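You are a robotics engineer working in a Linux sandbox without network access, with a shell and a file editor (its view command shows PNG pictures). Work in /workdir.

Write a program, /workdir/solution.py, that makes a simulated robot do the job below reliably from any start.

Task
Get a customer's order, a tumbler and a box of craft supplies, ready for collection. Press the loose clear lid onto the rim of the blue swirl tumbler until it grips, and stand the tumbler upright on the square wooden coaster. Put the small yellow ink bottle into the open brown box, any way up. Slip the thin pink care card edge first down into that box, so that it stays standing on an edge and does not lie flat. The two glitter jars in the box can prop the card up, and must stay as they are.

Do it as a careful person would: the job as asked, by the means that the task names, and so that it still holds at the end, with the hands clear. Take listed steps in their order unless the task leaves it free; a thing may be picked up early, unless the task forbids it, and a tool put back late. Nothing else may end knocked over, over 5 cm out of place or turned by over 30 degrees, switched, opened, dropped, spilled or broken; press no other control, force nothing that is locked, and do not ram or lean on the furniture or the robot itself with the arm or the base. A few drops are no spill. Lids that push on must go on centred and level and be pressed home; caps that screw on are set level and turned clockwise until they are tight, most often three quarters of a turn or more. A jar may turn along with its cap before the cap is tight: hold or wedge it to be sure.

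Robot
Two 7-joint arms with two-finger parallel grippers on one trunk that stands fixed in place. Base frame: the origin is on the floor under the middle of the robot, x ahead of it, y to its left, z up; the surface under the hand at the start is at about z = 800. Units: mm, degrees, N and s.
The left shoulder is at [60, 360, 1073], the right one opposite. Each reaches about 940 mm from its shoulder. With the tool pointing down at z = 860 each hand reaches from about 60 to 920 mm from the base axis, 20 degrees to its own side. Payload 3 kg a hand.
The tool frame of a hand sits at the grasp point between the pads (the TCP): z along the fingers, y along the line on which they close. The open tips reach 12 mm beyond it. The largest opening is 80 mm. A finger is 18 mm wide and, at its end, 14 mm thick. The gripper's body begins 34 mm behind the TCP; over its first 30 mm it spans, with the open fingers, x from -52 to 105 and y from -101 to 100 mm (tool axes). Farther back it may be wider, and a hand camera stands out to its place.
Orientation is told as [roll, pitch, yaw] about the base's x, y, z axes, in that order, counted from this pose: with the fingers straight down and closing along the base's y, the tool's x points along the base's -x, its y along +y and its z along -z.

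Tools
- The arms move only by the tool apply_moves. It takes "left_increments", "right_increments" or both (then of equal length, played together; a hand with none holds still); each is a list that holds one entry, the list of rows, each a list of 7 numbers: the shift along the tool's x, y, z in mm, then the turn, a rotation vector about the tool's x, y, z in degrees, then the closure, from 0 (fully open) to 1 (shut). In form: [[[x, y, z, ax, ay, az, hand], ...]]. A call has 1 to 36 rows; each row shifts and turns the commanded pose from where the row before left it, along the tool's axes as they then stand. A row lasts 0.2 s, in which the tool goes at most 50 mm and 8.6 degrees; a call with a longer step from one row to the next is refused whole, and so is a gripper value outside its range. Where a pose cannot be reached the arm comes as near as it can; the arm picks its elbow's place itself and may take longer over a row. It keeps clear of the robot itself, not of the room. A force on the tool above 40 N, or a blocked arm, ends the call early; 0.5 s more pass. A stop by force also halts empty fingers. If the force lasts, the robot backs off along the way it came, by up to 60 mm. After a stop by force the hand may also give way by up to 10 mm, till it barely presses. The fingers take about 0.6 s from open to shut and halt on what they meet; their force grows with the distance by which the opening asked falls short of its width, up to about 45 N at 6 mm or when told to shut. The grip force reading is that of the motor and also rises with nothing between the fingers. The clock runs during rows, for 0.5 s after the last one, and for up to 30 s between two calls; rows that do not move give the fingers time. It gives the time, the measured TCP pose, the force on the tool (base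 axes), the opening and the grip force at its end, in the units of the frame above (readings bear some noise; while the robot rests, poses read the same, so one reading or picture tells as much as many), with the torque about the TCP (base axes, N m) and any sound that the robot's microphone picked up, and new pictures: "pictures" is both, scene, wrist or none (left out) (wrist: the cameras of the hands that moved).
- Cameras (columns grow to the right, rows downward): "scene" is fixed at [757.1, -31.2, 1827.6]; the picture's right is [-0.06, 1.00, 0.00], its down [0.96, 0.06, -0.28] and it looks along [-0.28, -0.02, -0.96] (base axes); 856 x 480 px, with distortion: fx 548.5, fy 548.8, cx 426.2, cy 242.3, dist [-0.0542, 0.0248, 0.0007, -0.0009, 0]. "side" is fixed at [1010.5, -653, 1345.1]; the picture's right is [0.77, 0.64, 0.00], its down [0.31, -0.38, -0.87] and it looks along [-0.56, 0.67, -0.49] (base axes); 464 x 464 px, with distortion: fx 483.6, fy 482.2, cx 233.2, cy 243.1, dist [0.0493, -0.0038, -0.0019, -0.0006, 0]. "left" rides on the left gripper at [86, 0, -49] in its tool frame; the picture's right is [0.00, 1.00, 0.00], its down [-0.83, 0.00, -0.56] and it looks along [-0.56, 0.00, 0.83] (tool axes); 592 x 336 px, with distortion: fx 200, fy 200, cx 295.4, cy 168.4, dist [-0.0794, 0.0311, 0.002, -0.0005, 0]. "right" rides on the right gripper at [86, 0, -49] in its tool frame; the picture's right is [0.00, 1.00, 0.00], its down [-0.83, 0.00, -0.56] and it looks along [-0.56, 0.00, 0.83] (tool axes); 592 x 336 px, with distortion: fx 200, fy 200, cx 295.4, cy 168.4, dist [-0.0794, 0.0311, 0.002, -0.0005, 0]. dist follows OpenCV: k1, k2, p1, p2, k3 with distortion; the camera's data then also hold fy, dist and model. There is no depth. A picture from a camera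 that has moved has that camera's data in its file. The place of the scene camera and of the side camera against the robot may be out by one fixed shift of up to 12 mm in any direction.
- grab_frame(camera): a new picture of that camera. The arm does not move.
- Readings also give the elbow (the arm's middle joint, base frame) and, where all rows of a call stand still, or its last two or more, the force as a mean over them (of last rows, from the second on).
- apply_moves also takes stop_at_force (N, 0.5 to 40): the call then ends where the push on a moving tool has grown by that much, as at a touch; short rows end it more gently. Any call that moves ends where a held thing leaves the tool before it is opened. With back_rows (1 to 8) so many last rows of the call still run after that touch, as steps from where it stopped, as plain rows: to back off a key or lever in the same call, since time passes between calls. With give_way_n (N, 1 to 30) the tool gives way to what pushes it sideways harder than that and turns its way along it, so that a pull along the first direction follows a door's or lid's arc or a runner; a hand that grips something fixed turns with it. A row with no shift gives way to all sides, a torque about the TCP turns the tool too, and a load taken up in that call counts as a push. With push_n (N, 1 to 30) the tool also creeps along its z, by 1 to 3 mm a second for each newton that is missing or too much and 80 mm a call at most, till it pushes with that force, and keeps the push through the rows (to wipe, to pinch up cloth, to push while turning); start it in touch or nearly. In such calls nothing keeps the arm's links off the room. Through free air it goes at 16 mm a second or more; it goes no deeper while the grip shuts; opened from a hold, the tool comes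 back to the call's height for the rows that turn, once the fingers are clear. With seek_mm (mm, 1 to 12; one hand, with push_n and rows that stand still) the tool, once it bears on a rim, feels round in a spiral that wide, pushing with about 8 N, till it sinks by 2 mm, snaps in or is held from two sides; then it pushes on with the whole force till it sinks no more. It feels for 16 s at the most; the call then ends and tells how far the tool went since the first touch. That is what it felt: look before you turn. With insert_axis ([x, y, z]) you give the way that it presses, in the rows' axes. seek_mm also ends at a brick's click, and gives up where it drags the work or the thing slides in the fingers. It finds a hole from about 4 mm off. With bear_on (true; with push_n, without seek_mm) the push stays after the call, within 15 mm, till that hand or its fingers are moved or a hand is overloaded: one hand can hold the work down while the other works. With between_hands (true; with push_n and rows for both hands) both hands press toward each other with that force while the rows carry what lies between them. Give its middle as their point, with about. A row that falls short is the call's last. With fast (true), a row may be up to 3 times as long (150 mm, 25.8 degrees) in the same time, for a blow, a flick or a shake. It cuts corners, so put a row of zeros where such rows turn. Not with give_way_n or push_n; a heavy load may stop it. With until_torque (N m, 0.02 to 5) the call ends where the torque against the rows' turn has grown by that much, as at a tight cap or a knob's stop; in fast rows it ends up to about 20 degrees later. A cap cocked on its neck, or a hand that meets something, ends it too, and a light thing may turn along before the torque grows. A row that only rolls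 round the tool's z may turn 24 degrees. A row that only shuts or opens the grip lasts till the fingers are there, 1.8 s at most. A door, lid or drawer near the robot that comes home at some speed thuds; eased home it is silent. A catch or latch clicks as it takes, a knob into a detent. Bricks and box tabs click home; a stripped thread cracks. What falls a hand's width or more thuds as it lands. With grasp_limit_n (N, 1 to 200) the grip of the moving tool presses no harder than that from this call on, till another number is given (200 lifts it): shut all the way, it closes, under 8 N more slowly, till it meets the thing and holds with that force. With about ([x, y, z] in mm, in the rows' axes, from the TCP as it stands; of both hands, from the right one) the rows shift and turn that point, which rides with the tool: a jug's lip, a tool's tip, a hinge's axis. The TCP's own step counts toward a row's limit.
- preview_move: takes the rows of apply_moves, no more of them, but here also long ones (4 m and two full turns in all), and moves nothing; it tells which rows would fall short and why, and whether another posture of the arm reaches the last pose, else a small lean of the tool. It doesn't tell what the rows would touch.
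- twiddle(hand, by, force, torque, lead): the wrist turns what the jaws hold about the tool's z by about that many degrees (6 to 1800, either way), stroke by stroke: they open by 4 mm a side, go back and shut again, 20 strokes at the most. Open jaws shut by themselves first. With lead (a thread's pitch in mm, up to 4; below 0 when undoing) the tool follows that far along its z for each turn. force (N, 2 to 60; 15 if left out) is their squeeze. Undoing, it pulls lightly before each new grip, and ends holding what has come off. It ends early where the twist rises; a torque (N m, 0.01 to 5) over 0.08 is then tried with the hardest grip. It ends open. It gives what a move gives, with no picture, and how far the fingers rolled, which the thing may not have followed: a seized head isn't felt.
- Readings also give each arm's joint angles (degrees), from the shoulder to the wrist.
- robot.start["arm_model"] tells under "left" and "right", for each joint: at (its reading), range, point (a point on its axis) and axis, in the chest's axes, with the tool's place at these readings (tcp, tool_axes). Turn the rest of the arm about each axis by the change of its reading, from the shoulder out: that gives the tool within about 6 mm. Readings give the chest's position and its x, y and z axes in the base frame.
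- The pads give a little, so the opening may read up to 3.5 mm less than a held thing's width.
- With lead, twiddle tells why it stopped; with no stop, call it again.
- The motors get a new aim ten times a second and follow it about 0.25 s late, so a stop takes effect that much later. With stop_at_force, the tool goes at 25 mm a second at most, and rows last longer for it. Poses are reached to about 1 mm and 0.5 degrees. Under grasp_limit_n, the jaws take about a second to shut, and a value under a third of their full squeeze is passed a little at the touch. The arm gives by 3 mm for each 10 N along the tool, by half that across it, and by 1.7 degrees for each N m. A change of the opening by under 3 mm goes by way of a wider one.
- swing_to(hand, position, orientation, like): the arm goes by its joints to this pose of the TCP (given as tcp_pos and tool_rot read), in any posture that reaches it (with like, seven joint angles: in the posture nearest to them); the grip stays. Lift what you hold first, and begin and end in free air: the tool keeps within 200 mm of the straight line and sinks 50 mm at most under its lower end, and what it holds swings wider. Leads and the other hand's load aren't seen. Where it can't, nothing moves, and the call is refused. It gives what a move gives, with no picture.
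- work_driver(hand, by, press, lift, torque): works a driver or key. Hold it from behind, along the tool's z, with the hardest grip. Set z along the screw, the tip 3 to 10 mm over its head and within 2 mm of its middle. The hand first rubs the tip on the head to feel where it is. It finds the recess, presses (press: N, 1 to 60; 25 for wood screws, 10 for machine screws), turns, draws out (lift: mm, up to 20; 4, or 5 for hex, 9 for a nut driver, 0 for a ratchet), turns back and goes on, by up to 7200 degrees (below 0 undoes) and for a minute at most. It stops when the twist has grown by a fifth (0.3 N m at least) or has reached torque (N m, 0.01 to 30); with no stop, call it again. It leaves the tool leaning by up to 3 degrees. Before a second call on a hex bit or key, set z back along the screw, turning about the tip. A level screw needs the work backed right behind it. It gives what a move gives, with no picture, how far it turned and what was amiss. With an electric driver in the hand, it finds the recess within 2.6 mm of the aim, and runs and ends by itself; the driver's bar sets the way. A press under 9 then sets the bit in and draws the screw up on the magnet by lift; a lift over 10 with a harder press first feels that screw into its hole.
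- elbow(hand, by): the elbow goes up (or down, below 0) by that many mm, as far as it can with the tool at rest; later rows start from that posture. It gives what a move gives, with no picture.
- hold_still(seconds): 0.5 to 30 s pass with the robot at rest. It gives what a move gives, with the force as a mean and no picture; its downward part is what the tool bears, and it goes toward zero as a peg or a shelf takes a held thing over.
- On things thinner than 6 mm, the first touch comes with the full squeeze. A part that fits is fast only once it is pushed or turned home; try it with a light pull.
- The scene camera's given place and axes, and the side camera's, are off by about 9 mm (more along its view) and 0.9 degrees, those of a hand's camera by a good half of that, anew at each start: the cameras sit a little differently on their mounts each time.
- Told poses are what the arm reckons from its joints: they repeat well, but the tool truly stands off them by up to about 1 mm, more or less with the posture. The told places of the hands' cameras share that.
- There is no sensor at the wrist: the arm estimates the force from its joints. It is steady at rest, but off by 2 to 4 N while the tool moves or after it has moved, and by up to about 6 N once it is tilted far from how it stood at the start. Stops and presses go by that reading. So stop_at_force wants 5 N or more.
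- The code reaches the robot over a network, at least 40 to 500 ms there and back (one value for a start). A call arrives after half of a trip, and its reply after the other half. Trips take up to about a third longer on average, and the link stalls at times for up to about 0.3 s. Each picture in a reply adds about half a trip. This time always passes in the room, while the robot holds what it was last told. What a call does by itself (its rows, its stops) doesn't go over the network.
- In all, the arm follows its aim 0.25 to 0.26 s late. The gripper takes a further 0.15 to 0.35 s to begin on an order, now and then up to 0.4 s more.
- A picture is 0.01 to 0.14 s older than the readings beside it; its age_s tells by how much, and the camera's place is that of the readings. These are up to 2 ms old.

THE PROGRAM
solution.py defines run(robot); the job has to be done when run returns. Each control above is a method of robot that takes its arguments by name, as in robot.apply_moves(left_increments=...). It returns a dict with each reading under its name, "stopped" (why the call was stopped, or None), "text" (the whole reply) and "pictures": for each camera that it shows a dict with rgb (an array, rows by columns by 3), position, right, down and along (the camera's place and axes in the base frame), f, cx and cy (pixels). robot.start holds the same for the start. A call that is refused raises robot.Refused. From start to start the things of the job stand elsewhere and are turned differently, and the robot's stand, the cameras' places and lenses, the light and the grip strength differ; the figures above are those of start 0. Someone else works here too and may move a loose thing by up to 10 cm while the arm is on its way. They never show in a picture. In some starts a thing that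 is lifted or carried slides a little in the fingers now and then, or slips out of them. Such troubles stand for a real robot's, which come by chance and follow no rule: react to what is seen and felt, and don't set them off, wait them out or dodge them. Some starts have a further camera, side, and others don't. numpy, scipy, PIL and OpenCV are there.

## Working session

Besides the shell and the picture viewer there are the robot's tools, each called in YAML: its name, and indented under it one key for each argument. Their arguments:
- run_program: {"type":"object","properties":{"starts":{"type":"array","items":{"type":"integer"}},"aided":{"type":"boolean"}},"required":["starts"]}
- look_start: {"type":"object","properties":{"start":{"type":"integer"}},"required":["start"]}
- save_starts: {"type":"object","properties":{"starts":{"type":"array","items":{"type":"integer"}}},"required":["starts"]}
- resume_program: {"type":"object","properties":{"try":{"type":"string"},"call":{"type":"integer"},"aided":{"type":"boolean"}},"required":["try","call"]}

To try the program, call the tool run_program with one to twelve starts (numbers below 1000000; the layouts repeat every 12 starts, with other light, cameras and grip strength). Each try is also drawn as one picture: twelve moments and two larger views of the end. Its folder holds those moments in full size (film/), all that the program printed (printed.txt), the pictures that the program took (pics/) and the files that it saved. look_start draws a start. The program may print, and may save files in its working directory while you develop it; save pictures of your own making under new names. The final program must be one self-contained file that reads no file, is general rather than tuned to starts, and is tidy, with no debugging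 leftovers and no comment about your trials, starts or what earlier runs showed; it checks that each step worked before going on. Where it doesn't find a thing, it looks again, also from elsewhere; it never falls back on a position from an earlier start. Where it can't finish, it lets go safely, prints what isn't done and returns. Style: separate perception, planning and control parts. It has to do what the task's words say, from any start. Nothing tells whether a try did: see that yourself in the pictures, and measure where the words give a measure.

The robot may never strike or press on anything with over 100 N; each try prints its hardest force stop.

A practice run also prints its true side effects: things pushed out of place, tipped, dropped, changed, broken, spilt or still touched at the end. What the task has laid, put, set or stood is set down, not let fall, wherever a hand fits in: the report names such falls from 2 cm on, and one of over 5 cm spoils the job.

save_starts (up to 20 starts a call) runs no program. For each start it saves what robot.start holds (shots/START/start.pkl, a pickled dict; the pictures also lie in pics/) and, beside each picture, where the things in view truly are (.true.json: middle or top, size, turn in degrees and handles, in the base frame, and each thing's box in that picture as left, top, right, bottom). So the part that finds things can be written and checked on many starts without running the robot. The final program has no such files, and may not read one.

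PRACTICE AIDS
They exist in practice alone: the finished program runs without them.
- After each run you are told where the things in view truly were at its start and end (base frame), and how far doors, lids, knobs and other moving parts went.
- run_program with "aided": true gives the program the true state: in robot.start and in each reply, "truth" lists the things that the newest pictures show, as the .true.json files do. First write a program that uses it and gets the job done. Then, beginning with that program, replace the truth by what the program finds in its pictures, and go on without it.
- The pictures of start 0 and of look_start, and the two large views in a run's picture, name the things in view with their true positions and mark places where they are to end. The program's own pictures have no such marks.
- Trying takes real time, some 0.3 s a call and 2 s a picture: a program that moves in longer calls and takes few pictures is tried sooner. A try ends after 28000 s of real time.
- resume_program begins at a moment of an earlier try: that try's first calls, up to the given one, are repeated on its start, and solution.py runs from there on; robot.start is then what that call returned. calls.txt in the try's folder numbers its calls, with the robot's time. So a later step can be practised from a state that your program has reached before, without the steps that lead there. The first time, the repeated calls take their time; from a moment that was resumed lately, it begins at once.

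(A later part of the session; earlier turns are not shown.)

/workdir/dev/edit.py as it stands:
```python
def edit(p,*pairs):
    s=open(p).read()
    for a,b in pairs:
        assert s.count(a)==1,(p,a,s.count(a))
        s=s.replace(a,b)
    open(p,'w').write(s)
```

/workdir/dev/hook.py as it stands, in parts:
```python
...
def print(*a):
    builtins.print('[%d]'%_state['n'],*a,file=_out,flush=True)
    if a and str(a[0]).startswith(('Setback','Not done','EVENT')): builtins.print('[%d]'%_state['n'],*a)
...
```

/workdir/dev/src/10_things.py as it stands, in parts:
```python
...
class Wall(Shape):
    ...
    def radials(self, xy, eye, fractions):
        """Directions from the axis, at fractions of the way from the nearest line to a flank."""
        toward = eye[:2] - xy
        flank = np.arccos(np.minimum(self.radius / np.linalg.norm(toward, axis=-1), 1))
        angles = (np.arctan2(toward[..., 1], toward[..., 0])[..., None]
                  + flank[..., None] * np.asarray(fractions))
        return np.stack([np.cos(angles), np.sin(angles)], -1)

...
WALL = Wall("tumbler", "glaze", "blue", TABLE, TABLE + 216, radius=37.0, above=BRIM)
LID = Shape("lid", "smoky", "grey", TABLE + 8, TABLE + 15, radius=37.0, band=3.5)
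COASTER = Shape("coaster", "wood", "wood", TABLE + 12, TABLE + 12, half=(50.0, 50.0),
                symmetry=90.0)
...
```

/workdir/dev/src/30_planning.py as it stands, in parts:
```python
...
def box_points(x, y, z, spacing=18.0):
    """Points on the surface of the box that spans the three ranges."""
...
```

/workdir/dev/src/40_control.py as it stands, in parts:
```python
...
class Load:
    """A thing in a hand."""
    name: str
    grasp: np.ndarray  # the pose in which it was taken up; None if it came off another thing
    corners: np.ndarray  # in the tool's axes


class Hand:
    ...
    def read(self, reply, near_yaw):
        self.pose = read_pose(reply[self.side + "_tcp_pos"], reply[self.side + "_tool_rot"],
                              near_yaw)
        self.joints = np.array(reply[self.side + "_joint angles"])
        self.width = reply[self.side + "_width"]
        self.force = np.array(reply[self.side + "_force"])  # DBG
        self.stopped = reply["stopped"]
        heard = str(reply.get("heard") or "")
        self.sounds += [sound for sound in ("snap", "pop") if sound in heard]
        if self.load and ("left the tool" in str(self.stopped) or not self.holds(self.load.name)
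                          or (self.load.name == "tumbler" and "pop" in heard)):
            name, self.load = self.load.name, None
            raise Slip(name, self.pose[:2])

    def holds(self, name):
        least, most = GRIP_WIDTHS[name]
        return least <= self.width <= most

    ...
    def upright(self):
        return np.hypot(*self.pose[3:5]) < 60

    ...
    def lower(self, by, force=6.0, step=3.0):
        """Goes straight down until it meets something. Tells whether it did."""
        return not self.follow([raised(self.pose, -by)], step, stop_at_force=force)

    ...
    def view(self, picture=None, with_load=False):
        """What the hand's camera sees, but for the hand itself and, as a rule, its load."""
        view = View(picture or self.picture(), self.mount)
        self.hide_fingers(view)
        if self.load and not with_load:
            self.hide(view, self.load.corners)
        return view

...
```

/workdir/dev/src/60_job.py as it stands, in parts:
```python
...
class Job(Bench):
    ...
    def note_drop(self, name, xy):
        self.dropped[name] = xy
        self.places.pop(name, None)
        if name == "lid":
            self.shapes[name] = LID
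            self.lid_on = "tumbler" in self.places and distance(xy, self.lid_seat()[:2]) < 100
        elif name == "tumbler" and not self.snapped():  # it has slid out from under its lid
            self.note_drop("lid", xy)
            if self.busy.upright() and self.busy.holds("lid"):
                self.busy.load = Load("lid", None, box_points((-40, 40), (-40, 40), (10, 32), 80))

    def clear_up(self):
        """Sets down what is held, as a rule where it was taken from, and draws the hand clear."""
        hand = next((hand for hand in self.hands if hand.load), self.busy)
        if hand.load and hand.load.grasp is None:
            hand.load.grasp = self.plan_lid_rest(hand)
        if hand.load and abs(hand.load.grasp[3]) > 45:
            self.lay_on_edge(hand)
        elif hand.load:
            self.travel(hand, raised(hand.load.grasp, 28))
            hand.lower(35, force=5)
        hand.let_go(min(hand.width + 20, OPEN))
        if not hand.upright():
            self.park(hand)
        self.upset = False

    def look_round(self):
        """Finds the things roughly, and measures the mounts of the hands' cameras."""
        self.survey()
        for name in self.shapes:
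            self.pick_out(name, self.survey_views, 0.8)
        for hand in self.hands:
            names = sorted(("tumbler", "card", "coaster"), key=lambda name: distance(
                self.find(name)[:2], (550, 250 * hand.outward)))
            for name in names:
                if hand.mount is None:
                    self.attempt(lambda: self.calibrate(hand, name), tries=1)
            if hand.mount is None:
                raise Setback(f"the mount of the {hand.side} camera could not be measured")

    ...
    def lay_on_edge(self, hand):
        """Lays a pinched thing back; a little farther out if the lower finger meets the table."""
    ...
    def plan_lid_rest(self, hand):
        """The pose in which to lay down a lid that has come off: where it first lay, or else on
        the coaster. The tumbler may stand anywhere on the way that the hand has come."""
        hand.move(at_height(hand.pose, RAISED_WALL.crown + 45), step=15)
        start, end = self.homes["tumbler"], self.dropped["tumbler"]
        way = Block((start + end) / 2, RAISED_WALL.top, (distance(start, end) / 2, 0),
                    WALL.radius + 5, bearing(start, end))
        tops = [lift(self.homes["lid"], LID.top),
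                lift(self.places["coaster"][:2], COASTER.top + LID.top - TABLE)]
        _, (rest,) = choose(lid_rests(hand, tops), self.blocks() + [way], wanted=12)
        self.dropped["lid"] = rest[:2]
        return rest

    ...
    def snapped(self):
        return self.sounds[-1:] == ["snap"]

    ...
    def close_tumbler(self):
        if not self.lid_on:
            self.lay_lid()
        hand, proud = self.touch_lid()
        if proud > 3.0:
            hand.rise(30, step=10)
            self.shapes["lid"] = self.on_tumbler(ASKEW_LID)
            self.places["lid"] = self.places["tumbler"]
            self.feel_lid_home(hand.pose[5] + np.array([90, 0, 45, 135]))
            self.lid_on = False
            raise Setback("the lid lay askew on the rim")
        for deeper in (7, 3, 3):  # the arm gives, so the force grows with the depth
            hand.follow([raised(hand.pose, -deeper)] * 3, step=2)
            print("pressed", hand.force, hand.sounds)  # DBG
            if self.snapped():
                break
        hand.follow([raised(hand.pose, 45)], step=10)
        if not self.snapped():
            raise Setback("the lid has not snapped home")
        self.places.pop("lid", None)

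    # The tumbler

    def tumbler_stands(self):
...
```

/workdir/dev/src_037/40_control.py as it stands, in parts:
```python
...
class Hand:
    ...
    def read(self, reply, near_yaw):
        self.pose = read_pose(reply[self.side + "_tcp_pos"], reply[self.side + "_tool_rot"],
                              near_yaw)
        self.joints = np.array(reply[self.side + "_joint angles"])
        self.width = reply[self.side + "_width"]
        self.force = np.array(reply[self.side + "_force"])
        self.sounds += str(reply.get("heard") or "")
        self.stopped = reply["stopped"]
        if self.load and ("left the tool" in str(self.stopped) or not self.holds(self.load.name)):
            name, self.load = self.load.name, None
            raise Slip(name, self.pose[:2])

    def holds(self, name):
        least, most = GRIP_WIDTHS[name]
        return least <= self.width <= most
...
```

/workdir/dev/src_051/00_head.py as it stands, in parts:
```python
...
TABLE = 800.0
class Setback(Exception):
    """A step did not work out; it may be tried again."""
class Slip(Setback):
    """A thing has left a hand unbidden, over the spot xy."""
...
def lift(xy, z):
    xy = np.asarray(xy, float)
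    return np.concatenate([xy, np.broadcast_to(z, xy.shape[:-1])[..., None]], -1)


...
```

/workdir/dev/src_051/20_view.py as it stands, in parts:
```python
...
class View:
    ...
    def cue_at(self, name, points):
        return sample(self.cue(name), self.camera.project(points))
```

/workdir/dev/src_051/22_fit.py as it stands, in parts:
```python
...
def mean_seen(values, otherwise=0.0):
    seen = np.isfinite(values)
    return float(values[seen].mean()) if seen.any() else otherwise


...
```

```bash
cd /workdir && cat dev/src/20_view.py dev/src/22_fit.py; sed -n '/^def base_offset/,/^def /p;/^def way_is_bare/,/^def /p' dev/src/24_find.py
```

```text
# ----------------------------------------------------------------------------------------------
# Perception
# ----------------------------------------------------------------------------------------------

class Camera:
    """A camera's lens and place. The mount corrects the place that the robot tells: a shift
    (mm) along and a turn (degrees) about the camera's own axes."""

    def __init__(self, picture, mount=None):
        self.picture = picture
        self.position = np.array(picture["position"], float)
        self.axes = np.array([picture["right"], picture["down"], picture["along"]], float).T
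        self.doubt = 9.0 if mount is None else 1.0  # how far off its place may be
        if mount is not None:
            self.position = self.position + self.axes @ mount[:3]
            self.axes = self.axes @ Rotation.from_rotvec(mount[3:], degrees=True).as_matrix()
        self.focal = np.array([picture["f"], picture.get("fy", picture["f"])], float)
        self.middle = np.array([picture["cx"], picture["cy"]], float)
        self.lens = np.array(picture.get("dist", np.zeros(5)), float)

    def distort(self, x, y):
        k1, k2, p1, p2, k3 = self.lens
        r2 = x * x + y * y
        gain = 1 + r2 * (k1 + r2 * (k2 + r2 * k3))
        return np.stack([x * gain + 2 * p1 * x * y + p2 * (r2 + 2 * x * x),
                         y * gain + 2 * p2 * x * y + p1 * (r2 + 2 * y * y)], -1)

    def project(self, points):
        """Pixels of points; those behind the camera fall far outside the picture."""
        local = (points - self.position) @ self.axes
        depth = np.maximum(local[..., 2], 1e-3)
        x, y = (np.clip(local[..., i] / depth, -3, 3) for i in (0, 1))
        return self.distort(x, y) * self.focal + self.middle

    def onto_plane(self, pixels, z):
        """The xy at which the pixels' rays meet the height z."""
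        wanted = (pixels - self.middle) / self.focal
        ideal = wanted
        for _ in range(8):
            ideal = ideal + wanted - self.distort(ideal[..., 0], ideal[..., 1])
        rays = ideal @ self.axes[:, :2].T + self.axes[:, 2]
        lengths = (z - self.position[2]) / rays[..., 2]
        return self.position[:2] + rays[..., :2] * lengths[..., None]


def sample(image, pixels):
    """The image at the pixels; nan outside it."""
    return map_coordinates(image, [pixels[..., 1], pixels[..., 0]], order=1, cval=np.nan)


def table_colour(samples):
    """Of samples of red, green and blue, the well lit ones of the commonest tint are the table."""
    logs = np.log(samples + 6)
    light, tints = logs.mean(axis=1), logs[:, [0, 2]] - logs[:, [1]]
    bright = tints[light >= np.median(light)][::len(light) // 800 + 1]
    alike = np.linalg.norm(bright[:, None] - bright, axis=2) < 0.08
    grey = np.linalg.norm(tints - bright[np.argmax(alike.sum(axis=1))], axis=1) < 0.3
    return np.median(samples[grey & (light >= np.percentile(light[grey], 40))], axis=0)


class View:
    """A picture as three maps, all logarithms of ratios to the table's colour: light, red
    (against green) and blue (against green). Where the robot hides the scene, clear is 0."""

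    def __init__(self, picture, mount=None):
        self.camera = Camera(picture, mount)
        rgb = cv2.GaussianBlur(picture["rgb"].astype(np.float32), (0, 0), 0.7)
        spots = self.camera.project(lift(grid(np.arange(450, 1000, 8), np.arange(-600, 600, 8)),
                                         TABLE))
        found = np.column_stack([sample(rgb[..., i], spots).ravel() for i in range(3)])
        found = found[np.isfinite(found[:, 0])]
        table = table_colour(found if len(found) >= 200 else rgb[::4, ::4].reshape(-1, 3))
        colour = np.log((rgb / table * table.mean() + 6) / (table.mean() + 6))
        self.light = colour.mean(axis=2)
        self.red, self.blue = colour[..., 0] - colour[..., 1], colour[..., 2] - colour[..., 1]
        self.clear = np.ones(colour.shape[:2], np.uint8)
        self.cues = {}

    def hide(self, points):
        """Marks what lies behind the convex body with these points as unseen."""
        hull = cv2.convexHull(self.camera.project(points).round().astype(np.int32))
        cv2.fillConvexPoly(self.clear, hull, 0)

    def cue(self, name):
        if name not in self.cues:
            self.cues[name] = CUES[name](self).astype(np.float32)
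        return np.where(self.clear, self.cues[name], np.float32(np.nan))

    def cue_at(self, name, points):
        return sample(self.cue(name), self.camera.project(points))


@dataclass
class Sighting:
    """A shape fitted to a view, with the edge pixels that bear the fit out."""
    place: np.ndarray
    quality: float  # 0 to 1
    shown: float  # the share of the outline that nothing hides
    borne_out: float  # the share of that on which an edge lies
    edges: dict = field(default_factory=dict)
    jars: list = field(default_factory=list)


CELL = 2.5


def mean_seen(values, otherwise=0.0):
    seen = np.isfinite(values)
    return float(values[seen].mean()) if seen.any() else otherwise


def region_cells(region):
    (x0, x1), (y0, y1) = region
    return grid(np.arange(x0, x1, CELL), np.arange(y0, y1, CELL))


def around(xy, reach):
    return (xy[0] - reach, xy[0] + reach), (xy[1] - reach, xy[1] + reach)


def peaks(score, count, least):
    rows, columns = np.nonzero((score == maximum_filter(score, 9)) & (score > least))
    order = np.argsort(-score[rows, columns])[:count]
    return list(zip(rows[order], columns[order]))


def propose(view, shape, region, count=4):
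    """Rough places at which the cue drops across the shape's outline all round."""
    pad = int((shape.radius + np.hypot(*shape.half) + shape.band) / CELL) + 2
    cells = region_cells(np.array(region) + [-pad * CELL, pad * CELL])
    top = view.cue_at(shape.cue, lift(cells, (shape.low + shape.top) / 2))
    rows, columns = top.shape[0] - 2 * pad, top.shape[1] - 2 * pad

    def window(point):
        i, j = np.round(point / CELL).astype(int) + pad
        return top[i:i + rows, j:j + columns]

    yaws, scores = shape.yaws(), []
    for yaw in yaws:
        total, seen = np.zeros((2, rows, columns), np.float32)
        for point, normal in zip(*shape.outline(np.array([0, 0, yaw]), 24)):
            drop = window(point - normal * shape.band) - window(point + normal * shape.band)
            known = np.isfinite(drop)
            total += np.where(known, np.clip(drop, -0.3, 0.7), 0)
            seen += known
        scores.append(total / np.maximum(seen, 14) / 0.7)
    best, turn = np.max(scores, axis=0), np.argmax(scores, axis=0)
    return [np.r_[cells[i + pad, j + pad], yaws[turn[i, j]]] for i, j in peaks(best, count, 0.25)]


def trace_edges(view, shape, place, swell, reach):
    """Looks for the steepest drop of the cue across the outline, widened by swell mm, up to
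    reach pixels away."""
    camera = view.camera
    points, normals, tangents = shape.contour(place, camera.position)
    outward = lift(normals, 0)
    points = points + outward * swell
    start = camera.project(points)
    across, along = (camera.project(points + step) - start for step in (outward, tangents))
    scale = np.abs(across[:, 0] * along[:, 1] - across[:, 1] * along[:, 0])
    scale = np.maximum(scale / np.maximum(np.linalg.norm(along, axis=1), 1e-6), 0.05)
    steps = np.arange(-reach - 2, reach + 2.01, 0.25)
    offsets = steps / scale[:, None]
    profile = view.cue_at(shape.cue, points[:, None] + outward[:, None] * offsets[..., None])
    visible = np.isfinite(profile).all(axis=1)
    profile = np.nan_to_num(profile)
    slope = profile[:, 4:-12] - profile[:, 12:-4]
    steps = steps[8:-8]
    best = np.argmax(slope * (1 - 0.4 * (steps / reach) ** 2), axis=1)
    rows = np.arange(len(points))
    crest = np.maximum(slope - 0.7 * slope[rows, best, None], 0)
    crest *= np.abs(steps - steps[best, None]) <= 1.5
    offset = (crest @ steps) / np.maximum(crest.sum(axis=1), 1e-9) / scale
    drop = profile[rows, best] - profile[rows, best + 16]
    strong = visible & (slope[rows, best] > 0.1) & (drop > 0.2)
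    return dict(points=points[:, :2], normals=normals, z=points[:, 2], scale=scale, offset=offset,
                visible=visible, strong=strong)


def fit(view, shape, place, reaches=(6, 3, 2)):
    """Draws the shape's outline onto the edges near a rough place."""
    place, swell = np.array(place, float), 0.0
    for reach in reaches:
        edges = trace_edges(view, shape, place, swell, reach)
        normals, arms, scale = edges["normals"], edges["points"] - place[:2], edges["scale"]
        turning = np.radians(arms[:, 0] * normals[:, 1] - arms[:, 1] * normals[:, 0])
        system = np.column_stack([normals, turning, np.ones(len(arms))]) * scale[:, None]
        wanted, change = edges["offset"] * scale, np.zeros(4)
        for width in np.geomspace(reach, 0.6, 5):
            weight = edges["strong"] / (1 + ((wanted - system @ change) / width) ** 2) ** 2
            weighted = system.T * weight
            change = np.linalg.solve(weighted @ system + np.diag([0.01, 0.01, 0.01, 1.0]),
                                     weighted @ wanted - [0, 0, 0, swell])
        place, swell = place + change[:3], swell + change[3]
    good = edges["strong"] & (np.abs(wanted - system @ change) < np.maximum(0.9, 1.0 * scale))
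    found = edges["points"] + normals * edges["offset"][:, None]
    kept = dict(pixels=view.camera.project(lift(found, edges["z"]))[good], z=edges["z"][good],
                scale=scale[good], index=np.flatnonzero(good))
    filled = mean_seen(view.cue_at(shape.fill, shape.inside(place, view.camera.position)))
    quality = good.mean() / max(edges["visible"].mean(), 0.55) * ramp(filled, 0.3, 0.65)
    zoom = view.camera.doubt / max(view.camera.position[2] - shape.top, 30)
    leeway = 2.5 / scale.mean() + zoom * (shape.radius + np.mean(shape.half))
    return Sighting(place, quality * ramp(abs(swell) / leeway, 1.6, 1.0),
                    edges["visible"].mean(), good.sum() / max(edges["visible"].sum(), 1), kept)


def solve_mount(shape, pictures, sightings):
    """The mount of a hand's camera with which sightings of one thing from several sides agree,
    the thing's place, and how far (pixels) the worst picture stays off."""
    def misses(values):
        points, normals = shape.outline(values[6:9], 96)
        for picture, sighting in zip(pictures, sightings):
            edges = sighting.edges
            xy = Camera(picture, values[:6]).onto_plane(edges["pixels"], edges["z"])
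            if shape.radius:
                outside = np.linalg.norm(xy - values[6:8], axis=1) - shape.radius
            else:
                outside = np.sum((xy - points[edges["index"]]) * normals[edges["index"]], axis=1)
            yield outside * edges["scale"] - values[9] - values[10] * edges["scale"]

    def residuals(values):
        spread = np.array([4, 4, 4, 0.4, 0.4, 0.4, 100, 100, 100, 0.5, 0.5])
        return np.concatenate([*misses(values), (values - first) / spread])

    first = np.r_[np.zeros(6), sightings[0].place, 0, 0]
    values = least_squares(residuals, first, loss="soft_l1").x
    return values[:6], values[6:9], max(np.sqrt(np.mean(m ** 2)) for m in misses(values))
def base_offset(view, coaster):
    """How far off the coaster's middle the held tumbler's base stands; 0 if it does not show."""
    sighting = fit(view, BASE, coaster, (12, 8, 4, 2))
    return (sighting.place - coaster)[:2] * (sighting.borne_out > 0.45)


def patch_in_box(view, box, cue):
def way_is_bare(view, start, goal, reach):
    """Whether the view shows only table within reach of the line between two places, as far as
    it shows anything there."""
    along = np.arange(0, distance(start[:2], goal[:2]), CELL)
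    cells = grid(along, np.arange(-reach, reach, CELL)) @ turn_matrix(bearing(start, goal)).T
    bare = view.cue_at("grey", lift(start[:2] + cells, TABLE))
    return bool(cv2.blur(np.nan_to_num(bare, nan=1.0), (7, 7)).min() > 0.35)


def held_card(view, pose, expected):
```

```bash
cd /workdir/dev && cat > ed1.py <<'EOF'
from edit import edit
edit('src/24_find.py',
('''def patch_in_box(''','''def wall_shows_at(view, xy, top):
    """Whether the tumbler's wall shows in its whole width under a rim at that place."""
    ring = xy + WALL.radius * WALL.radials(xy, view.camera.position, [-0.7, 0, 0.7])
    shares = [mean_seen(view.cue_at("blue", lift([spot] * 30, top - np.linspace(40, 150, 30))))
              for spot in ring]
    print("wall shares", shares)  # DBG
    return min(shares) > 0.25


def patch_in_box('''))
edit('src/40_control.py',
('''        if self.load and ("left the tool" in str(self.stopped) or not self.holds(self.load.name)
                          or (self.load.name == "tumbler" and "pop" in heard)):
            name, self.load = self.load.name, None
            raise Slip(name, self.pose[:2])
''','''        if self.load and ("left the tool" in str(self.stopped) or not self.holds(self.load.name)):
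            name, self.load = self.load.name, None
            raise Slip(name, self.pose[:2])
        if self.load and self.load.name == "tumbler" and "pop" in heard:
            raise Setback("the lid has come loose")
'''),
("  # the pose in which it was taken up; None if it came off another thing","  # the pose in which it was taken up, or may be put back"))
edit('src/60_job.py',
('''        elif name == "tumbler" and not self.snapped():  # it has slid out from under its lid
            self.note_drop("lid", xy)
            if self.busy.upright() and self.busy.holds("lid"):
                self.busy.load = Load("lid", None, box_points((-40, 40), (-40, 40), (10, 32), 80))
''','''        elif name == "tumbler" and self.lid_on and not self.snapped():
            self.dropped["lid"] = xy  # it may have come off
'''),
('''        if hand.load and hand.load.grasp is None:
            hand.load.grasp = self.plan_lid_rest(hand)
        if hand.load and abs(hand.load.grasp[3]) > 45:
            self.lay_on_edge(hand)
''','''        loose = hand.load and hand.load.name == "tumbler" and self.sounds[-1:] == ["pop"]
        if loose and self.still_holds_tumbler(hand):
            hand.lower(hand.pose[2] - hand.load.grasp[2] + 8, force=5)
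        elif hand.load and abs(hand.load.grasp[3]) > 45:
            self.lay_on_edge(hand)
'''),
('''    def look_round(self):''','''    def still_holds_tumbler(self, hand):
        """Once the lid has come loose, the tumbler may have slid out from under it. If so, the lid
        is the hand's load from now on."""
        xy = hand.pose[:2]
        self.note_drop("tumbler", xy)
        if not hand.upright() or wall_shows_at(hand.view(with_load=True), xy, hand.pose[2]):
            return True
        self.lid_on = False
        corners = box_points((-40, 40), (-40, 40), (10, 32), 80)
        hand.load = Load("lid", self.plan_lid_rest(hand), corners)
        return False

    def look_round(self):'''),
('''        """The pose in which to lay down a lid that has come off: where it first lay, or else on
        the coaster. The tumbler may stand anywhere on the way that the hand has come."""
''','''        """The pose in which to lay down a lid that has come off: where it first lay or near there,
        or else on the coaster. The tumbler may stand anywhere on the way that the hand has come."""
'''),
('''        tops = [lift(self.homes["lid"], LID.top),
                lift(self.places["coaster"][:2], COASTER.top + LID.top - TABLE)]
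''','''        tops = [lift(self.homes["lid"] + [0, aside], LID.top) for aside in (0, 50, -50)]
        tops.append(lift(self.places["coaster"][:2], COASTER.top + LID.top - TABLE))
'''),
('''        self.places.pop("lid", None)

    # The tumbler''','''        self.places.pop("lid", None)
        self.dropped.pop("lid", None)

    # The tumbler'''))
EOF
python ed1.py; grep -n "def plan_lid_rest" -A18 src/60_job.py
```

```text
176:    def plan_lid_rest(self, hand):
177-        """The pose in which to lay down a lid that has come off: where it first lay or near there,
178-        or else on the coaster. The tumbler may stand anywhere on the way that the hand has come."""
179-        hand.move(at_height(hand.pose, RAISED_WALL.crown + 45), step=15)
180-        start, end = self.homes["tumbler"], self.dropped["tumbler"]
181-        way = Block((start + end) / 2, RAISED_WALL.top, (distance(start, end) / 2, 0),
182-                    WALL.radius + 5, bearing(start, end))
183-        tops = [lift(self.homes["lid"] + [0, aside], LID.top) for aside in (0, 50, -50)]
184-        tops.append(lift(self.places["coaster"][:2], COASTER.top + LID.top - TABLE))
185-        _, (rest,) = choose(lid_rests(hand, tops), self.blocks() + [way], wanted=12)
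186-        self.dropped["lid"] = rest[:2]
187-        return rest
188-
189-    def lid_seat(self):
190-        """Where the middle of the lid's top is once it is on the tumbler."""
191-        return lift(self.find("tumbler")[:2], self.on_tumbler(RIM).crown)
192-
193-    def feel_lid_home(self, closings):
194-        """Takes the lid where it is known to lie but does not show well, trying the fingers along
```

```bash
cd /workdir/dev; ls; wc -l src/*; cat src/60_job.py
```

```text
boxviews.py
build.sh
collect.py
data.py
e1.py
e2.py
e3.py
e4.py
e5.py
e6.py
e7.py
e8.py
ed1.py
edit.py
exp.sh
fake.py
final_051.py
hook.py
kin.py
lib0.py
list.py
load.py
m.png
m2.png
m3.png
mk_resume.py
mont.py
mounts.pkl
overlay.py
regA.pkl
regB.pkl
scenes0.png
scenes1.png
slides.py
src
src_025
src_035
src_037
src_043
src_051
src_old
sur.txt
t1.py
t2.py
t_55.py
t_66.py
t_66b.py
t_body.py
t_bot.py
t_botmap.py
t_botmap2.py
t_cal.py
t_cast.py
t_cast2.py
t_cast3.py
t_col.py
t_edge.py
t_fit.py
t_gen.py
t_ink.py
t_lean.py
t_lean2.py
t_lean3.py
t_lean4.py
t_lid.py
t_lidmap.py
t_lidmap2.py
t_pink.py
t_pink2.py
t_pink3.py
t_plan0.py
t_plan1.py
t_plan2.py
t_reg.py
t_regold.py
t_right.py
t_right2.py
t_right3.py
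t_rim.py
t_side.py
t_side2.py
t_side3.py
t_sur.py
t_swing.py
t_swing2.py
t_v.py
t_v72.py
t_v72b.py
t_wall.py
   115 src/00_head.py
   157 src/10_things.py
    92 src/20_view.py
   137 src/22_fit.py
   233 src/24_find.py
   192 src/30_planning.py
   255 src/32_visits.py
   169 src/40_control.py
   232 src/50_bench.py
   568 src/60_job.py
  2150 total


# ----------------------------------------------------------------------------------------------
# The job
# ----------------------------------------------------------------------------------------------

class Job(Bench):
    """The steps of the job. Each raises Setback unless it has seen or felt that it worked."""

    def __init__(self, robot):
        super().__init__(robot)
        self.homes = {}  # by each thing's name, a free spot: as a rule where it was first taken
        self.lid_on = False  # whether the lid is thought to lie on the tumbler
        self.packed_bottle = None  # where in the box it shows
        self.edge = None
        self.upset = False  # whether a step was broken off

    def attempt(self, step, tries=8):
        """Tries a step, clearing up after each setback. Tells whether it worked."""
        for _ in range(tries):
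            try:
                if self.upset:
                    self.clear_up()
                step()
                return True
            except Setback as setback:
                print(f"Setback: {setback}.")
                self.upset = True
                if isinstance(setback, Slip):
                    self.note_drop(setback.name, setback.xy)
        return False

    def note_drop(self, name, xy):
        self.dropped[name] = xy
        self.places.pop(name, None)
        if name == "lid":
            self.shapes[name] = LID
            self.lid_on = "tumbler" in self.places and distance(xy, self.lid_seat()[:2]) < 100
        elif name == "tumbler" and self.lid_on and not self.snapped():
            self.dropped["lid"] = xy  # it may have come off

    def clear_up(self):
        """Sets down what is held, as a rule where it was taken from, and draws the hand clear."""
        hand = next((hand for hand in self.hands if hand.load), self.busy)
        loose = hand.load and hand.load.name == "tumbler" and self.sounds[-1:] == ["pop"]
        if loose and self.still_holds_tumbler(hand):
            hand.lower(hand.pose[2] - hand.load.grasp[2] + 8, force=5)
        elif hand.load and abs(hand.load.grasp[3]) > 45:
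            self.lay_on_edge(hand)
        elif hand.load:
            self.travel(hand, raised(hand.load.grasp, 28))
            hand.lower(35, force=5)
        hand.let_go(min(hand.width + 20, OPEN))
        if not hand.upright():
            self.park(hand)
        self.upset = False

    def still_holds_tumbler(self, hand):
        """Once the lid has come loose, the tumbler may have slid out from under it. If so, the lid
        is the hand's load from now on."""
        xy = hand.pose[:2]
        self.note_drop("tumbler", xy)
        if not hand.upright() or wall_shows_at(hand.view(with_load=True), xy, hand.pose[2]):
            return True
        self.lid_on = False
        corners = box_points((-40, 40), (-40, 40), (10, 32), 80)
        hand.load = Load("lid", self.plan_lid_rest(hand), corners)
        return False

    def look_round(self):
        """Finds the things roughly, and measures the mounts of the hands' cameras."""
        self.survey()
        for name in self.shapes:
            self.pick_out(name, self.survey_views, 0.8)
        for hand in self.hands:
            names = sorted(("tumbler", "card", "coaster"), key=lambda name: distance(
                self.find(name)[:2], (550, 250 * hand.outward)))
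            for name in names:
                if hand.mount is None:
                    self.attempt(lambda: self.calibrate(hand, name), tries=1)
            if hand.mount is None:
                raise Setback(f"the mount of the {hand.side} camera could not be measured")

    def finish(self):
        for hand in self.hands:
            self.park(hand)

    # Ways of taking things and setting them down

    def take(self, hand, name, force=200.0):
        self.homes.setdefault(name, self.places[name][:2])
        try:
            hand.take(name, self.shapes[name].corners(self.places[name], 1), force)
        except Setback:
            if self.shapes[name] is RAISED_LID:  # the fingers have shut above it
                self.shapes[name] = ABUTTING_LID
            raise

    def pick_up(self, name, plan, opening=OPEN, force=200.0):
        """Looks at a low thing, takes it and lifts it a little. Gives the hand and the last pose
        of the plan."""
        hand, stops = self.approach(name, plan)
        hand.open(opening)
        if self.shapes[name] in (LID, CAP) and name not in self.dropped:
            hand.settle(raised(stops[1], 46))
            self.confirm(hand, name)
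        if not hand.come_down_to(stops[1]):
            raise Setback(f"the hand met something on its way down to the {name}")
        self.take(hand, name, force)
        hand.rise(20, step=10)
        return hand, stops[-1]

    def set_down(self, hand, goal, shape, opening=OPEN):
        """Sets the load down on the table, where it is to show by that shape."""
        self.travel(hand, raised(goal, 25))
        hand.lower(35, force=5)
        xy = goal[:2] + (tool_axes(goal) @ hand.load.corners.mean(axis=0))[:2]
        yaw = self.places[shape.name][2] + goal[5] - hand.load.grasp[5]
        self.shapes[shape.name], self.places[shape.name] = shape, np.r_[xy, yaw]
        hand.let_go(opening)

    def measure_edge(self, xy):
        """Finds the table's edge, and measures it abreast of that spot."""
        rough = find_table_edge(self.survey_views, Edge(np.array([400.0, 0.0]), 0.0), 130, 12, 900)
        self.edge = None
        if rough is not None:
            over = rough.at_depth(xy, 95)
            view = self.look_from((hand, [make_pose(over, TABLE + z, rough.inward, 25)])
                                  for hand in self.nearest_hands(xy) for z in (160, 280))
            abreast = Edge(rough.at_depth(xy, 0), rough.inward)
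            self.edge = find_table_edge([view], abreast, 30, 4, 400)
            print("edge", self.edge)  # DBG
        if self.edge is None:
            self.survey()
            raise Setback("the table's edge does not show")

    def pinch(self, hand, shape, place):
        """Takes a flat thing by the part that juts out over the table's edge."""
        high, near, pinch = pinch_route(hand, shape, place)
        self.swing_out(hand, high, LEVEL_POSTURE)
        hand.opening = 28.0 + shape.top - TABLE
        hand.move(near, step=25)
        hand.settle(near)
        hand.move(pinch, step=5, stop_at_force=8)
        hand.take(shape.name, replace(shape, above=4.0).corners(place) - [0, 0, 2])
        hand.rise(40, step=10)

    def lay_on_edge(self, hand):
        """Lays a pinched thing back; a little farther out if the lower finger meets the table."""
        pinch = hand.load.grasp
        if hand.upright():
            self.swing_out(hand, raised(backed(pinch, -40), 190), LEVEL_POSTURE)
        hand.move(at_height(pinch, hand.pose[2]), raised(pinch, 30), step=20)
        for out in (0, 4):
            hand.settle(raised(backed(pinch, out), 22))
            hand.lower(20, force=8)
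            if hand.pose[2] - pinch[2] < 8:
                return
            hand.rise(10)
        raise Setback(f"the {hand.load.name} does not come to lie on the table")

    # The lid

    def plan_lid(self, goal, stop=None, closing=None, capping=False):
        """The way to bring the lid's top to the goal; if a stop is given, the fingers close along
        that heading there."""
        top = lift(self.places["lid"][:2], self.shapes["lid"].top)
        blocks = self.blocks("lid")
        options = lid_visits(self.nearest_hands(goal), top, goal, capping)
        if stop is not None:
            options = closing_along(options, stop, closing)
        if self.shapes["lid"] in (LID, ABUTTING_LID):
            options = (option for option in options if finger_gap(option[1][1], 66, blocks) > 0)
        return choose(options, blocks, wanted=12)

    def plan_lid_rest(self, hand):
        """The pose in which to lay down a lid that has come off: where it first lay or near there,
        or else on the coaster. The tumbler may stand anywhere on the way that the hand has come."""
        hand.move(at_height(hand.pose, RAISED_WALL.crown + 45), step=15)
        start, end = self.homes["tumbler"], self.dropped["tumbler"]
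        way = Block((start + end) / 2, RAISED_WALL.top, (distance(start, end) / 2, 0),
                    WALL.radius + 5, bearing(start, end))
        tops = [lift(self.homes["lid"] + [0, aside], LID.top) for aside in (0, 50, -50)]
        tops.append(lift(self.places["coaster"][:2], COASTER.top + LID.top - TABLE))
        _, (rest,) = choose(lid_rests(hand, tops), self.blocks() + [way], wanted=12)
        self.dropped["lid"] = rest[:2]
        return rest

    def lid_seat(self):
        """Where the middle of the lid's top is once it is on the tumbler."""
        return lift(self.find("tumbler")[:2], self.on_tumbler(RIM).crown)

    def feel_lid_home(self, closings):
        """Takes the lid where it is known to lie but does not show well, trying the fingers along
        one heading after the other, and lays it where it first lay."""
        goal = lift(self.homes["lid"], LID.top)
        for closing in closings:
            hand, (_, grasp, home) = self.replan(lambda: self.plan_lid(goal, 1, closing))
            self.travel(hand, raised(grasp, 40))
            if hand.come_down_to(grasp):
                self.take(hand, "lid")
                hand.rise(20, step=5)
                return self.set_down(hand, home, LID)
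            hand.rise(40)
        raise Setback("the fingers do not get round the lid")

    def turn_lid_over(self):
        """Lays the lid over the table's edge, pinches it there, and rolls it over."""
        self.measure_edge(self.homes["lid"])
        pincher, place = plan_pinch(self.nearest_hands(self.homes["lid"]), LID, self.homes["lid"],
                                    self.edge, self.blocks("lid"))
        hand, goal = self.pick_up("lid", lambda: self.plan_lid(lift(place[:2], LID.top), 2,
                                                               self.edge.inward))
        self.set_down(hand, goal, LID)
        self.pinch(pincher, LID, place)
        high, _, pinch = pinch_route(pincher, LID, place)
        half_turn = -180 * pincher.outward
        pincher.move(high, step=20)
        pincher.play([rolled(pincher.pose, by) for by in np.linspace(0, half_turn, 24)])
        pincher.load.grasp = rolled(pinch, half_turn)
        self.lay_on_edge(pincher)
        pincher.let_go(45.0)
        self.park(pincher)
        self.places["lid"] = place * [1, 1, 0]
        self.feel_lid_home(self.edge.inward + np.array([0, 90]))

    def set_tumbler_aside(self):
        """Makes room round a lid that has dropped beside the tumbler: the two swap their homes."""
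        lid, spot = self.places["lid"][:2], self.homes["lid"]
        if distance(lid, self.places["tumbler"][:2]) > 200 or distance(lid, spot) < 110:
            raise Setback("no way to reach the lid was found")
        self.shapes["tumbler"] = self.on_tumbler(WALL)
        hand, stand = self.take_tumbler(lift(spot, TABLE))
        hand.rise(27, step=8)
        self.set_down(hand, stand, WALL)
        self.homes["lid"], self.homes["tumbler"] = self.homes["tumbler"], spot
        self.park(hand)
        self.inspect("lid")

    def retrieve_lid(self):
        """Brings a lid that has dropped back to its home, the right way up."""
        def plan():
            return self.plan_lid(lift(self.homes["lid"], LID.top))

        try:
            self.replan(plan)
        except Setback:
            self.set_tumbler_aside()
        hand, goal = self.pick_up("lid", plan)
        upside_down = hand.width < BRIM_GRIP
        self.set_down(hand, goal, LID)
        if upside_down:
            self.turn_lid_over()
        del self.dropped["lid"]

    def take_lid(self):
        """Gives the hand, and the yaw at which it is to lay the lid on the tumbler."""
        def plan():
            return self.plan_lid(self.lid_seat(), capping=True)

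        def plan_rim():
            hand, (*_, seat) = plan()
            return hand, [raised(seat, 45), seat]

        self.find("tumbler")
        for name in ("box", "lid"):
            self.inspect(name)
        if "lid" in self.dropped:
            self.retrieve_lid()
        self.shapes["tumbler"] = self.on_tumbler(RIM)
        self.inspect("tumbler")
        self.approach("tumbler", plan_rim)
        hand, seat = self.pick_up("lid", plan)
        if hand.width < BRIM_GRIP:
            self.dropped["lid"] = self.places["lid"][:2]
            raise Setback("the lid is not held by its brim")
        return hand, seat[5]

    def lay_lid(self):
        hand, yaw = self.take_lid()
        grasp, top = hand.load.grasp, self.lid_seat()
        middle = (lift(self.places["lid"][:2], LID.top) - grasp[:3]) @ tool_axes(grasp) * [1, 0, 1]
        seat = make_pose(top, top[2], yaw, grasp[4])
        over, near, *way = lid_entry(shifted(seat, -tool_axes(seat) @ middle), top)
        self.travel(hand, over)
        self.confirm(hand, "tumbler")
        for _ in range(3):
            hand.settle(near, within=0.7)
            hand.follow(way, step=1.5, turn=1.3, stop_at_force=7)
            print("seat", hand.pose - way[-1])  # DBG
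            if abs(hand.pose[4] - way[-1][4]) < 1.5:
                hand.settle(at_height(way[-1], hand.pose[2]), within=0.7)
                if not hand.lower(9, force=5, step=1):
                    raise Setback("the tumbler is not under the lid")
                print("seated", hand.pose - way[-1], hand.sounds)  # DBG
                if hand.pose[2] < way[-1][2] + 1.0:
                    break
            hand.rise(14, step=4)
        else:
            raise Setback("the lid does not go into the rim")
        hand.open()
        self.lid_on = True
        del self.places["lid"]
        hand.rise(40)

    def snapped(self):
        return self.sounds[-1:] == ["snap"]

    def touch_lid(self):
        """Sets shut fingers on the middle of the lid. Gives the hand, and by how much the lid
        stands higher than one that lies in the rim."""
        self.shapes["tumbler"] = self.on_tumbler(WALL)
        top = self.lid_seat()
        hands = sorted(self.hands, key=lambda hand: hand is not self.busy)
        hand, (touch,) = choose(press_visits(hands, top), self.blocks())
        self.travel(hand, raised(touch, 35))
        hand.open(0.0)
        hand.settle(raised(touch, 20))
        if not hand.lower(28, step=2):
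            hand.rise(40)
            self.inspect("tumbler")
            self.lid_on = distance(self.lid_seat(), top) > 15
            raise Setback("the fingers did not meet the lid")
        print("press height", hand.pose[2] - touch[2], hand.sounds)  # DBG
        return hand, hand.pose[2] - touch[2]

    def close_tumbler(self):
        if not self.lid_on:
            self.lay_lid()
        hand, proud = self.touch_lid()
        if proud > 3.0:
            hand.rise(30, step=10)
            self.shapes["lid"] = self.on_tumbler(ASKEW_LID)
            self.places["lid"] = self.places["tumbler"]
            self.feel_lid_home(hand.pose[5] + np.array([90, 0, 45, 135]))
            self.lid_on = False
            raise Setback("the lid lay askew on the rim")
        for deeper in (7, 3, 3):  # the arm gives, so the force grows with the depth
            hand.follow([raised(hand.pose, -deeper)] * 3, step=2)
            print("pressed", hand.force, hand.sounds)  # DBG
            if self.snapped():
                break
        hand.follow([raised(hand.pose, 45)], step=10)
        if not self.snapped():
            raise Setback("the lid has not snapped home")
        self.places.pop("lid", None)
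        self.dropped.pop("lid", None)

    # The tumbler

    def tumbler_stands(self):
        off = distance(self.places["tumbler"][:2], self.find("coaster")[:2])
        print("tumbler off the coaster's middle", off)  # DBG
        return self.shapes["tumbler"] == RAISED_WALL and off < 10

    def way_to_coaster_is_free(self):
        tumbler, coaster = self.places["tumbler"], self.places["coaster"]
        if distance(tumbler[:2], coaster[:2]) > 300:
            return False
        middle = (tumbler + coaster) / 2
        view = self.look_from(vantages(self.nearest_hands(middle), COASTER, middle, up=160))
        view.hide(self.shapes["tumbler"].corners(tumbler, 5))
        view.hide(COASTER.corners(coaster, 5))
        free = way_is_bare(view, tumbler, coaster, WALL.radius + 25)
        print("way free", free)  # DBG
        return free

    def take_tumbler(self, goal):
        """Gives the hand, and the pose in which it would stand the tumbler on that point."""
        def plan():
            options = grasps(hands, wall, self.places["tumbler"], goal)
            return choose(options, self.blocks("tumbler"), wanted=15, last_hang=205)

        wall, hands = self.shapes["tumbler"], self.nearest_hands(goal)
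        grasps = top_grasps
        try:
            self.replan(plan)
        except Setback:
            hands, grasps = hands[:1], side_grasps
            out = hands[0].outward
            self.swing_out(hands[0], make_pose((600, 150 * out), TABLE + 400, -165 * out, 88),
                           AHEAD_POSTURE)
        hand, (_, grasp, stand) = self.approach("tumbler", plan)
        hand.settle(backed(grasp, 42 if hand.upright() else 65))
        hand.move(grasp, step=4, stop_at_force=6)
        self.take(hand, "tumbler")
        return hand, stand

    def lower_tumbler(self, hand):
        """Lowers the tumbler onto the coaster; anew if it is seen to hang askew in the fingers."""
        for last_try in (False, False, True):
            if not hand.lower(34, force=5):
                raise Setback("the tumbler did not come to stand on the coaster")
            if last_try or not hand.upright():
                return
            offset = base_offset(hand.view(with_load=True), self.places["coaster"])
            print("stand height", hand.pose[2] - 1012, "base", offset)  # DBG
            if np.hypot(*offset) < 5:
                return
            hand.move(raised(hand.pose, 10), raised(righted(hand.pose, offset), 10), step=4, turn=1)

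    def stand_tumbler(self):
        if "tumbler" in self.dropped and not self.snapped():
            self.close_tumbler()
        self.shapes["tumbler"] = self.on_tumbler(WALL)
        self.inspect("tumbler")
        if self.tumbler_stands():
            return
        if self.shapes["tumbler"] == WALL:
            self.inspect("coaster")
        low = self.way_to_coaster_is_free()
        hand, stand = self.take_tumbler(lift(self.places["coaster"][:2], COASTER.top))
        over = raised(stand, 27)
        hand.move(at_height(hand.pose, over[2]), step=8)
        if low:
            hand.move(over, step=25)
        else:
            self.travel(hand, over)
        self.confirm(hand, "coaster")
        self.lower_tumbler(hand)
        self.shapes["tumbler"] = RAISED_WALL
        self.places["tumbler"] = self.places["coaster"] * [1, 1, 0]
        hand.let_go(OPEN)
        if hand.upright():
            hand.move(shifted(hand.pose, -35 * heading(stand[5])))
        else:
            hand.move(backed(hand.pose, 55))
        if not (self.sight(hand.view(), "tumbler") and self.tumbler_stands()):
            raise Setback("the tumbler does not stand in the middle of the coaster")
        self.park(hand)

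    # The bottle

    def bottle_is_packed(self):
        _, self.packed_bottle = self.look_into_box("ink")
        return self.packed_bottle is not None

    def right_bottle(self):
        """Lays the fallen bottle where it first stood, and stands it up there."""
        def laying():
            options = laying_visits(hands, self.places["bottle"], home)
            return choose(options, self.blocks("bottle"), wanted=12)

        def righting():
            return choose(righting_visits(hands, self.places["bottle"]), self.blocks("bottle"))

        home = self.homes.setdefault("bottle", self.places["bottle"][:2])
        hands = self.nearest_hands(home)
        for plan, shape, opening in ((laying, FALLEN, OPEN), (righting, CAP, 55.0)):
            hand, goal = self.pick_up("bottle", plan, opening, 25.0)
            self.set_down(hand, goal, shape, opening)
        self.inspect("bottle")

    def plan_berth(self, hands):
        return choose(berth_visits(hands, self.places["box"]), self.blocks("bottle"), wanted=7)

    def pack_bottle(self):
        def plan():
            bottle, blocks = self.places["bottle"], self.blocks("bottle")
            hand, (berth,) = self.plan_berth(self.nearest_hands(bottle))
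            return choose(bottle_visits(hand, bottle, berth[5], blocks), blocks)

        if "bottle" in self.places or "bottle" not in self.homes:
            self.inspect("box")
        elif self.bottle_is_packed():
            return
        self.inspect("bottle")
        if self.shapes["bottle"] is FALLEN:
            self.right_bottle()
        hand, _ = self.pick_up("bottle", plan, 50.0, 25.0)
        _, (berth,) = self.plan_berth([hand])
        self.travel(hand, raised(berth, 116))
        self.confirm(hand, "box", within=5)
        hand.settle(raised(berth, 110))
        met = hand.lower(116, force=5, step=5)
        print("bottle height", hand.pose[2] - berth[2])  # DBG
        if not met or hand.pose[2] - berth[2] > 30:
            raise Setback("the bottle did not come to stand in the box")
        hand.open(38.0)
        del self.places["bottle"]
        hand.rise(110)
        if not self.bottle_is_packed():
            raise Setback("the bottle does not show in the box")

    # The card

    def slide_card(self, hand, goal, turning):
        def plan():
            options = slide_visits(hand, self.places["card"], goal, turning, self.edge)
            return choose(options, self.blocks(), wanted=15)

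        _, (_, start, end) = self.approach("card", plan)
        hand.open(OPEN if turning else 30.0)
        hand.settle(raised(start, 12))
        self.confirm(hand, "card")
        if not hand.lower(20, step=2):
            raise Setback("the fingers did not meet the card")
        hand.follow([raised(hand.pose, -3.5)], step=2)
        hand.follow([at_height(end, hand.pose[2])], step=10, turn=4)
        self.places["card"] = self.places["card"] + (hand.pose - start)[[0, 1, 5]]
        hand.rise(10, step=5)
        hand.rise(100)
        if not self.sight(hand.view(), "card"):
            raise Setback("the card did not slide along with the fingers")
        print("card at", self.places["card"], "goal", goal, turning)  # DBG

    def offer_card(self):
        """Slides the card to where it juts out over the table's edge."""
        self.inspect("card")
        xy = self.places["card"][:2]
        self.measure_edge(xy)
        hand, goal = plan_pinch(self.nearest_hands(xy), CARD, xy, self.edge, self.blocks())
        for _ in range(12):
            card = self.places["card"]
            slide = next_slide(card, goal, self.edge)
            if slide is None:
                return hand, np.r_[card[:2], goal[2] + wrap(card[2] - goal[2], 180)]
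            self.slide_card(hand, *slide)
        raise Setback("the card will not slide to the table's edge")

    def card_is_packed(self):
        view, _ = self.look_into_box("pink")
        return view is not None and not card_lies_across(view, self.places["box"])

    def pack_card(self):
        def plan():
            options = slot_visits(hand, self.places["box"], self.jars, self.packed_bottle, corners)
            return choose(options, self.blocks())[1]

        if "card" in self.places:
            self.inspect("box")
        elif self.card_is_packed():
            return
        hand, card = self.offer_card()
        self.pinch(hand, CARD, card)
        route, upright, posture = plan_card_turn(hand, self.blocks())
        print("card turn", route[-1] - hand.load.grasp)  # DBG
        hand.move(*route)
        hand.swing(upright, posture)
        corners = hand.load.corners
        self.travel(hand, plan()[0])
        self.confirm(hand, "box", within=5)
        view = self.other(hand).view()
        hand.hide_fingers(view)
        hand.hide(view, GRIPPER_BODY)
        corners = held_card(view, hand.pose, corners)
        entry, slot = plan()
        hand.settle(entry)
        hand.move(slot, step=10)
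        hand.open(40.0)
        del self.places["card"]
        hand.move(backed(slot, 100), step=15)
        if not self.card_is_packed():
            raise Setback("the card does not stand in the box")


def run(robot):
    job = Job(robot)
    steps = {"pressing the lid onto the tumbler": job.close_tumbler,
             "standing the tumbler on the coaster": job.stand_tumbler,
             "putting the ink bottle into the box": job.pack_bottle,
             "slipping the card into the box": job.pack_card}
    ready = job.attempt(job.look_round)
    for name, step in steps.items():
        if not (ready and job.attempt(step)):
            print(f"Not done: {name}.")
    if not job.attempt(job.finish):
        print("Not done: drawing the hands clear.")
```

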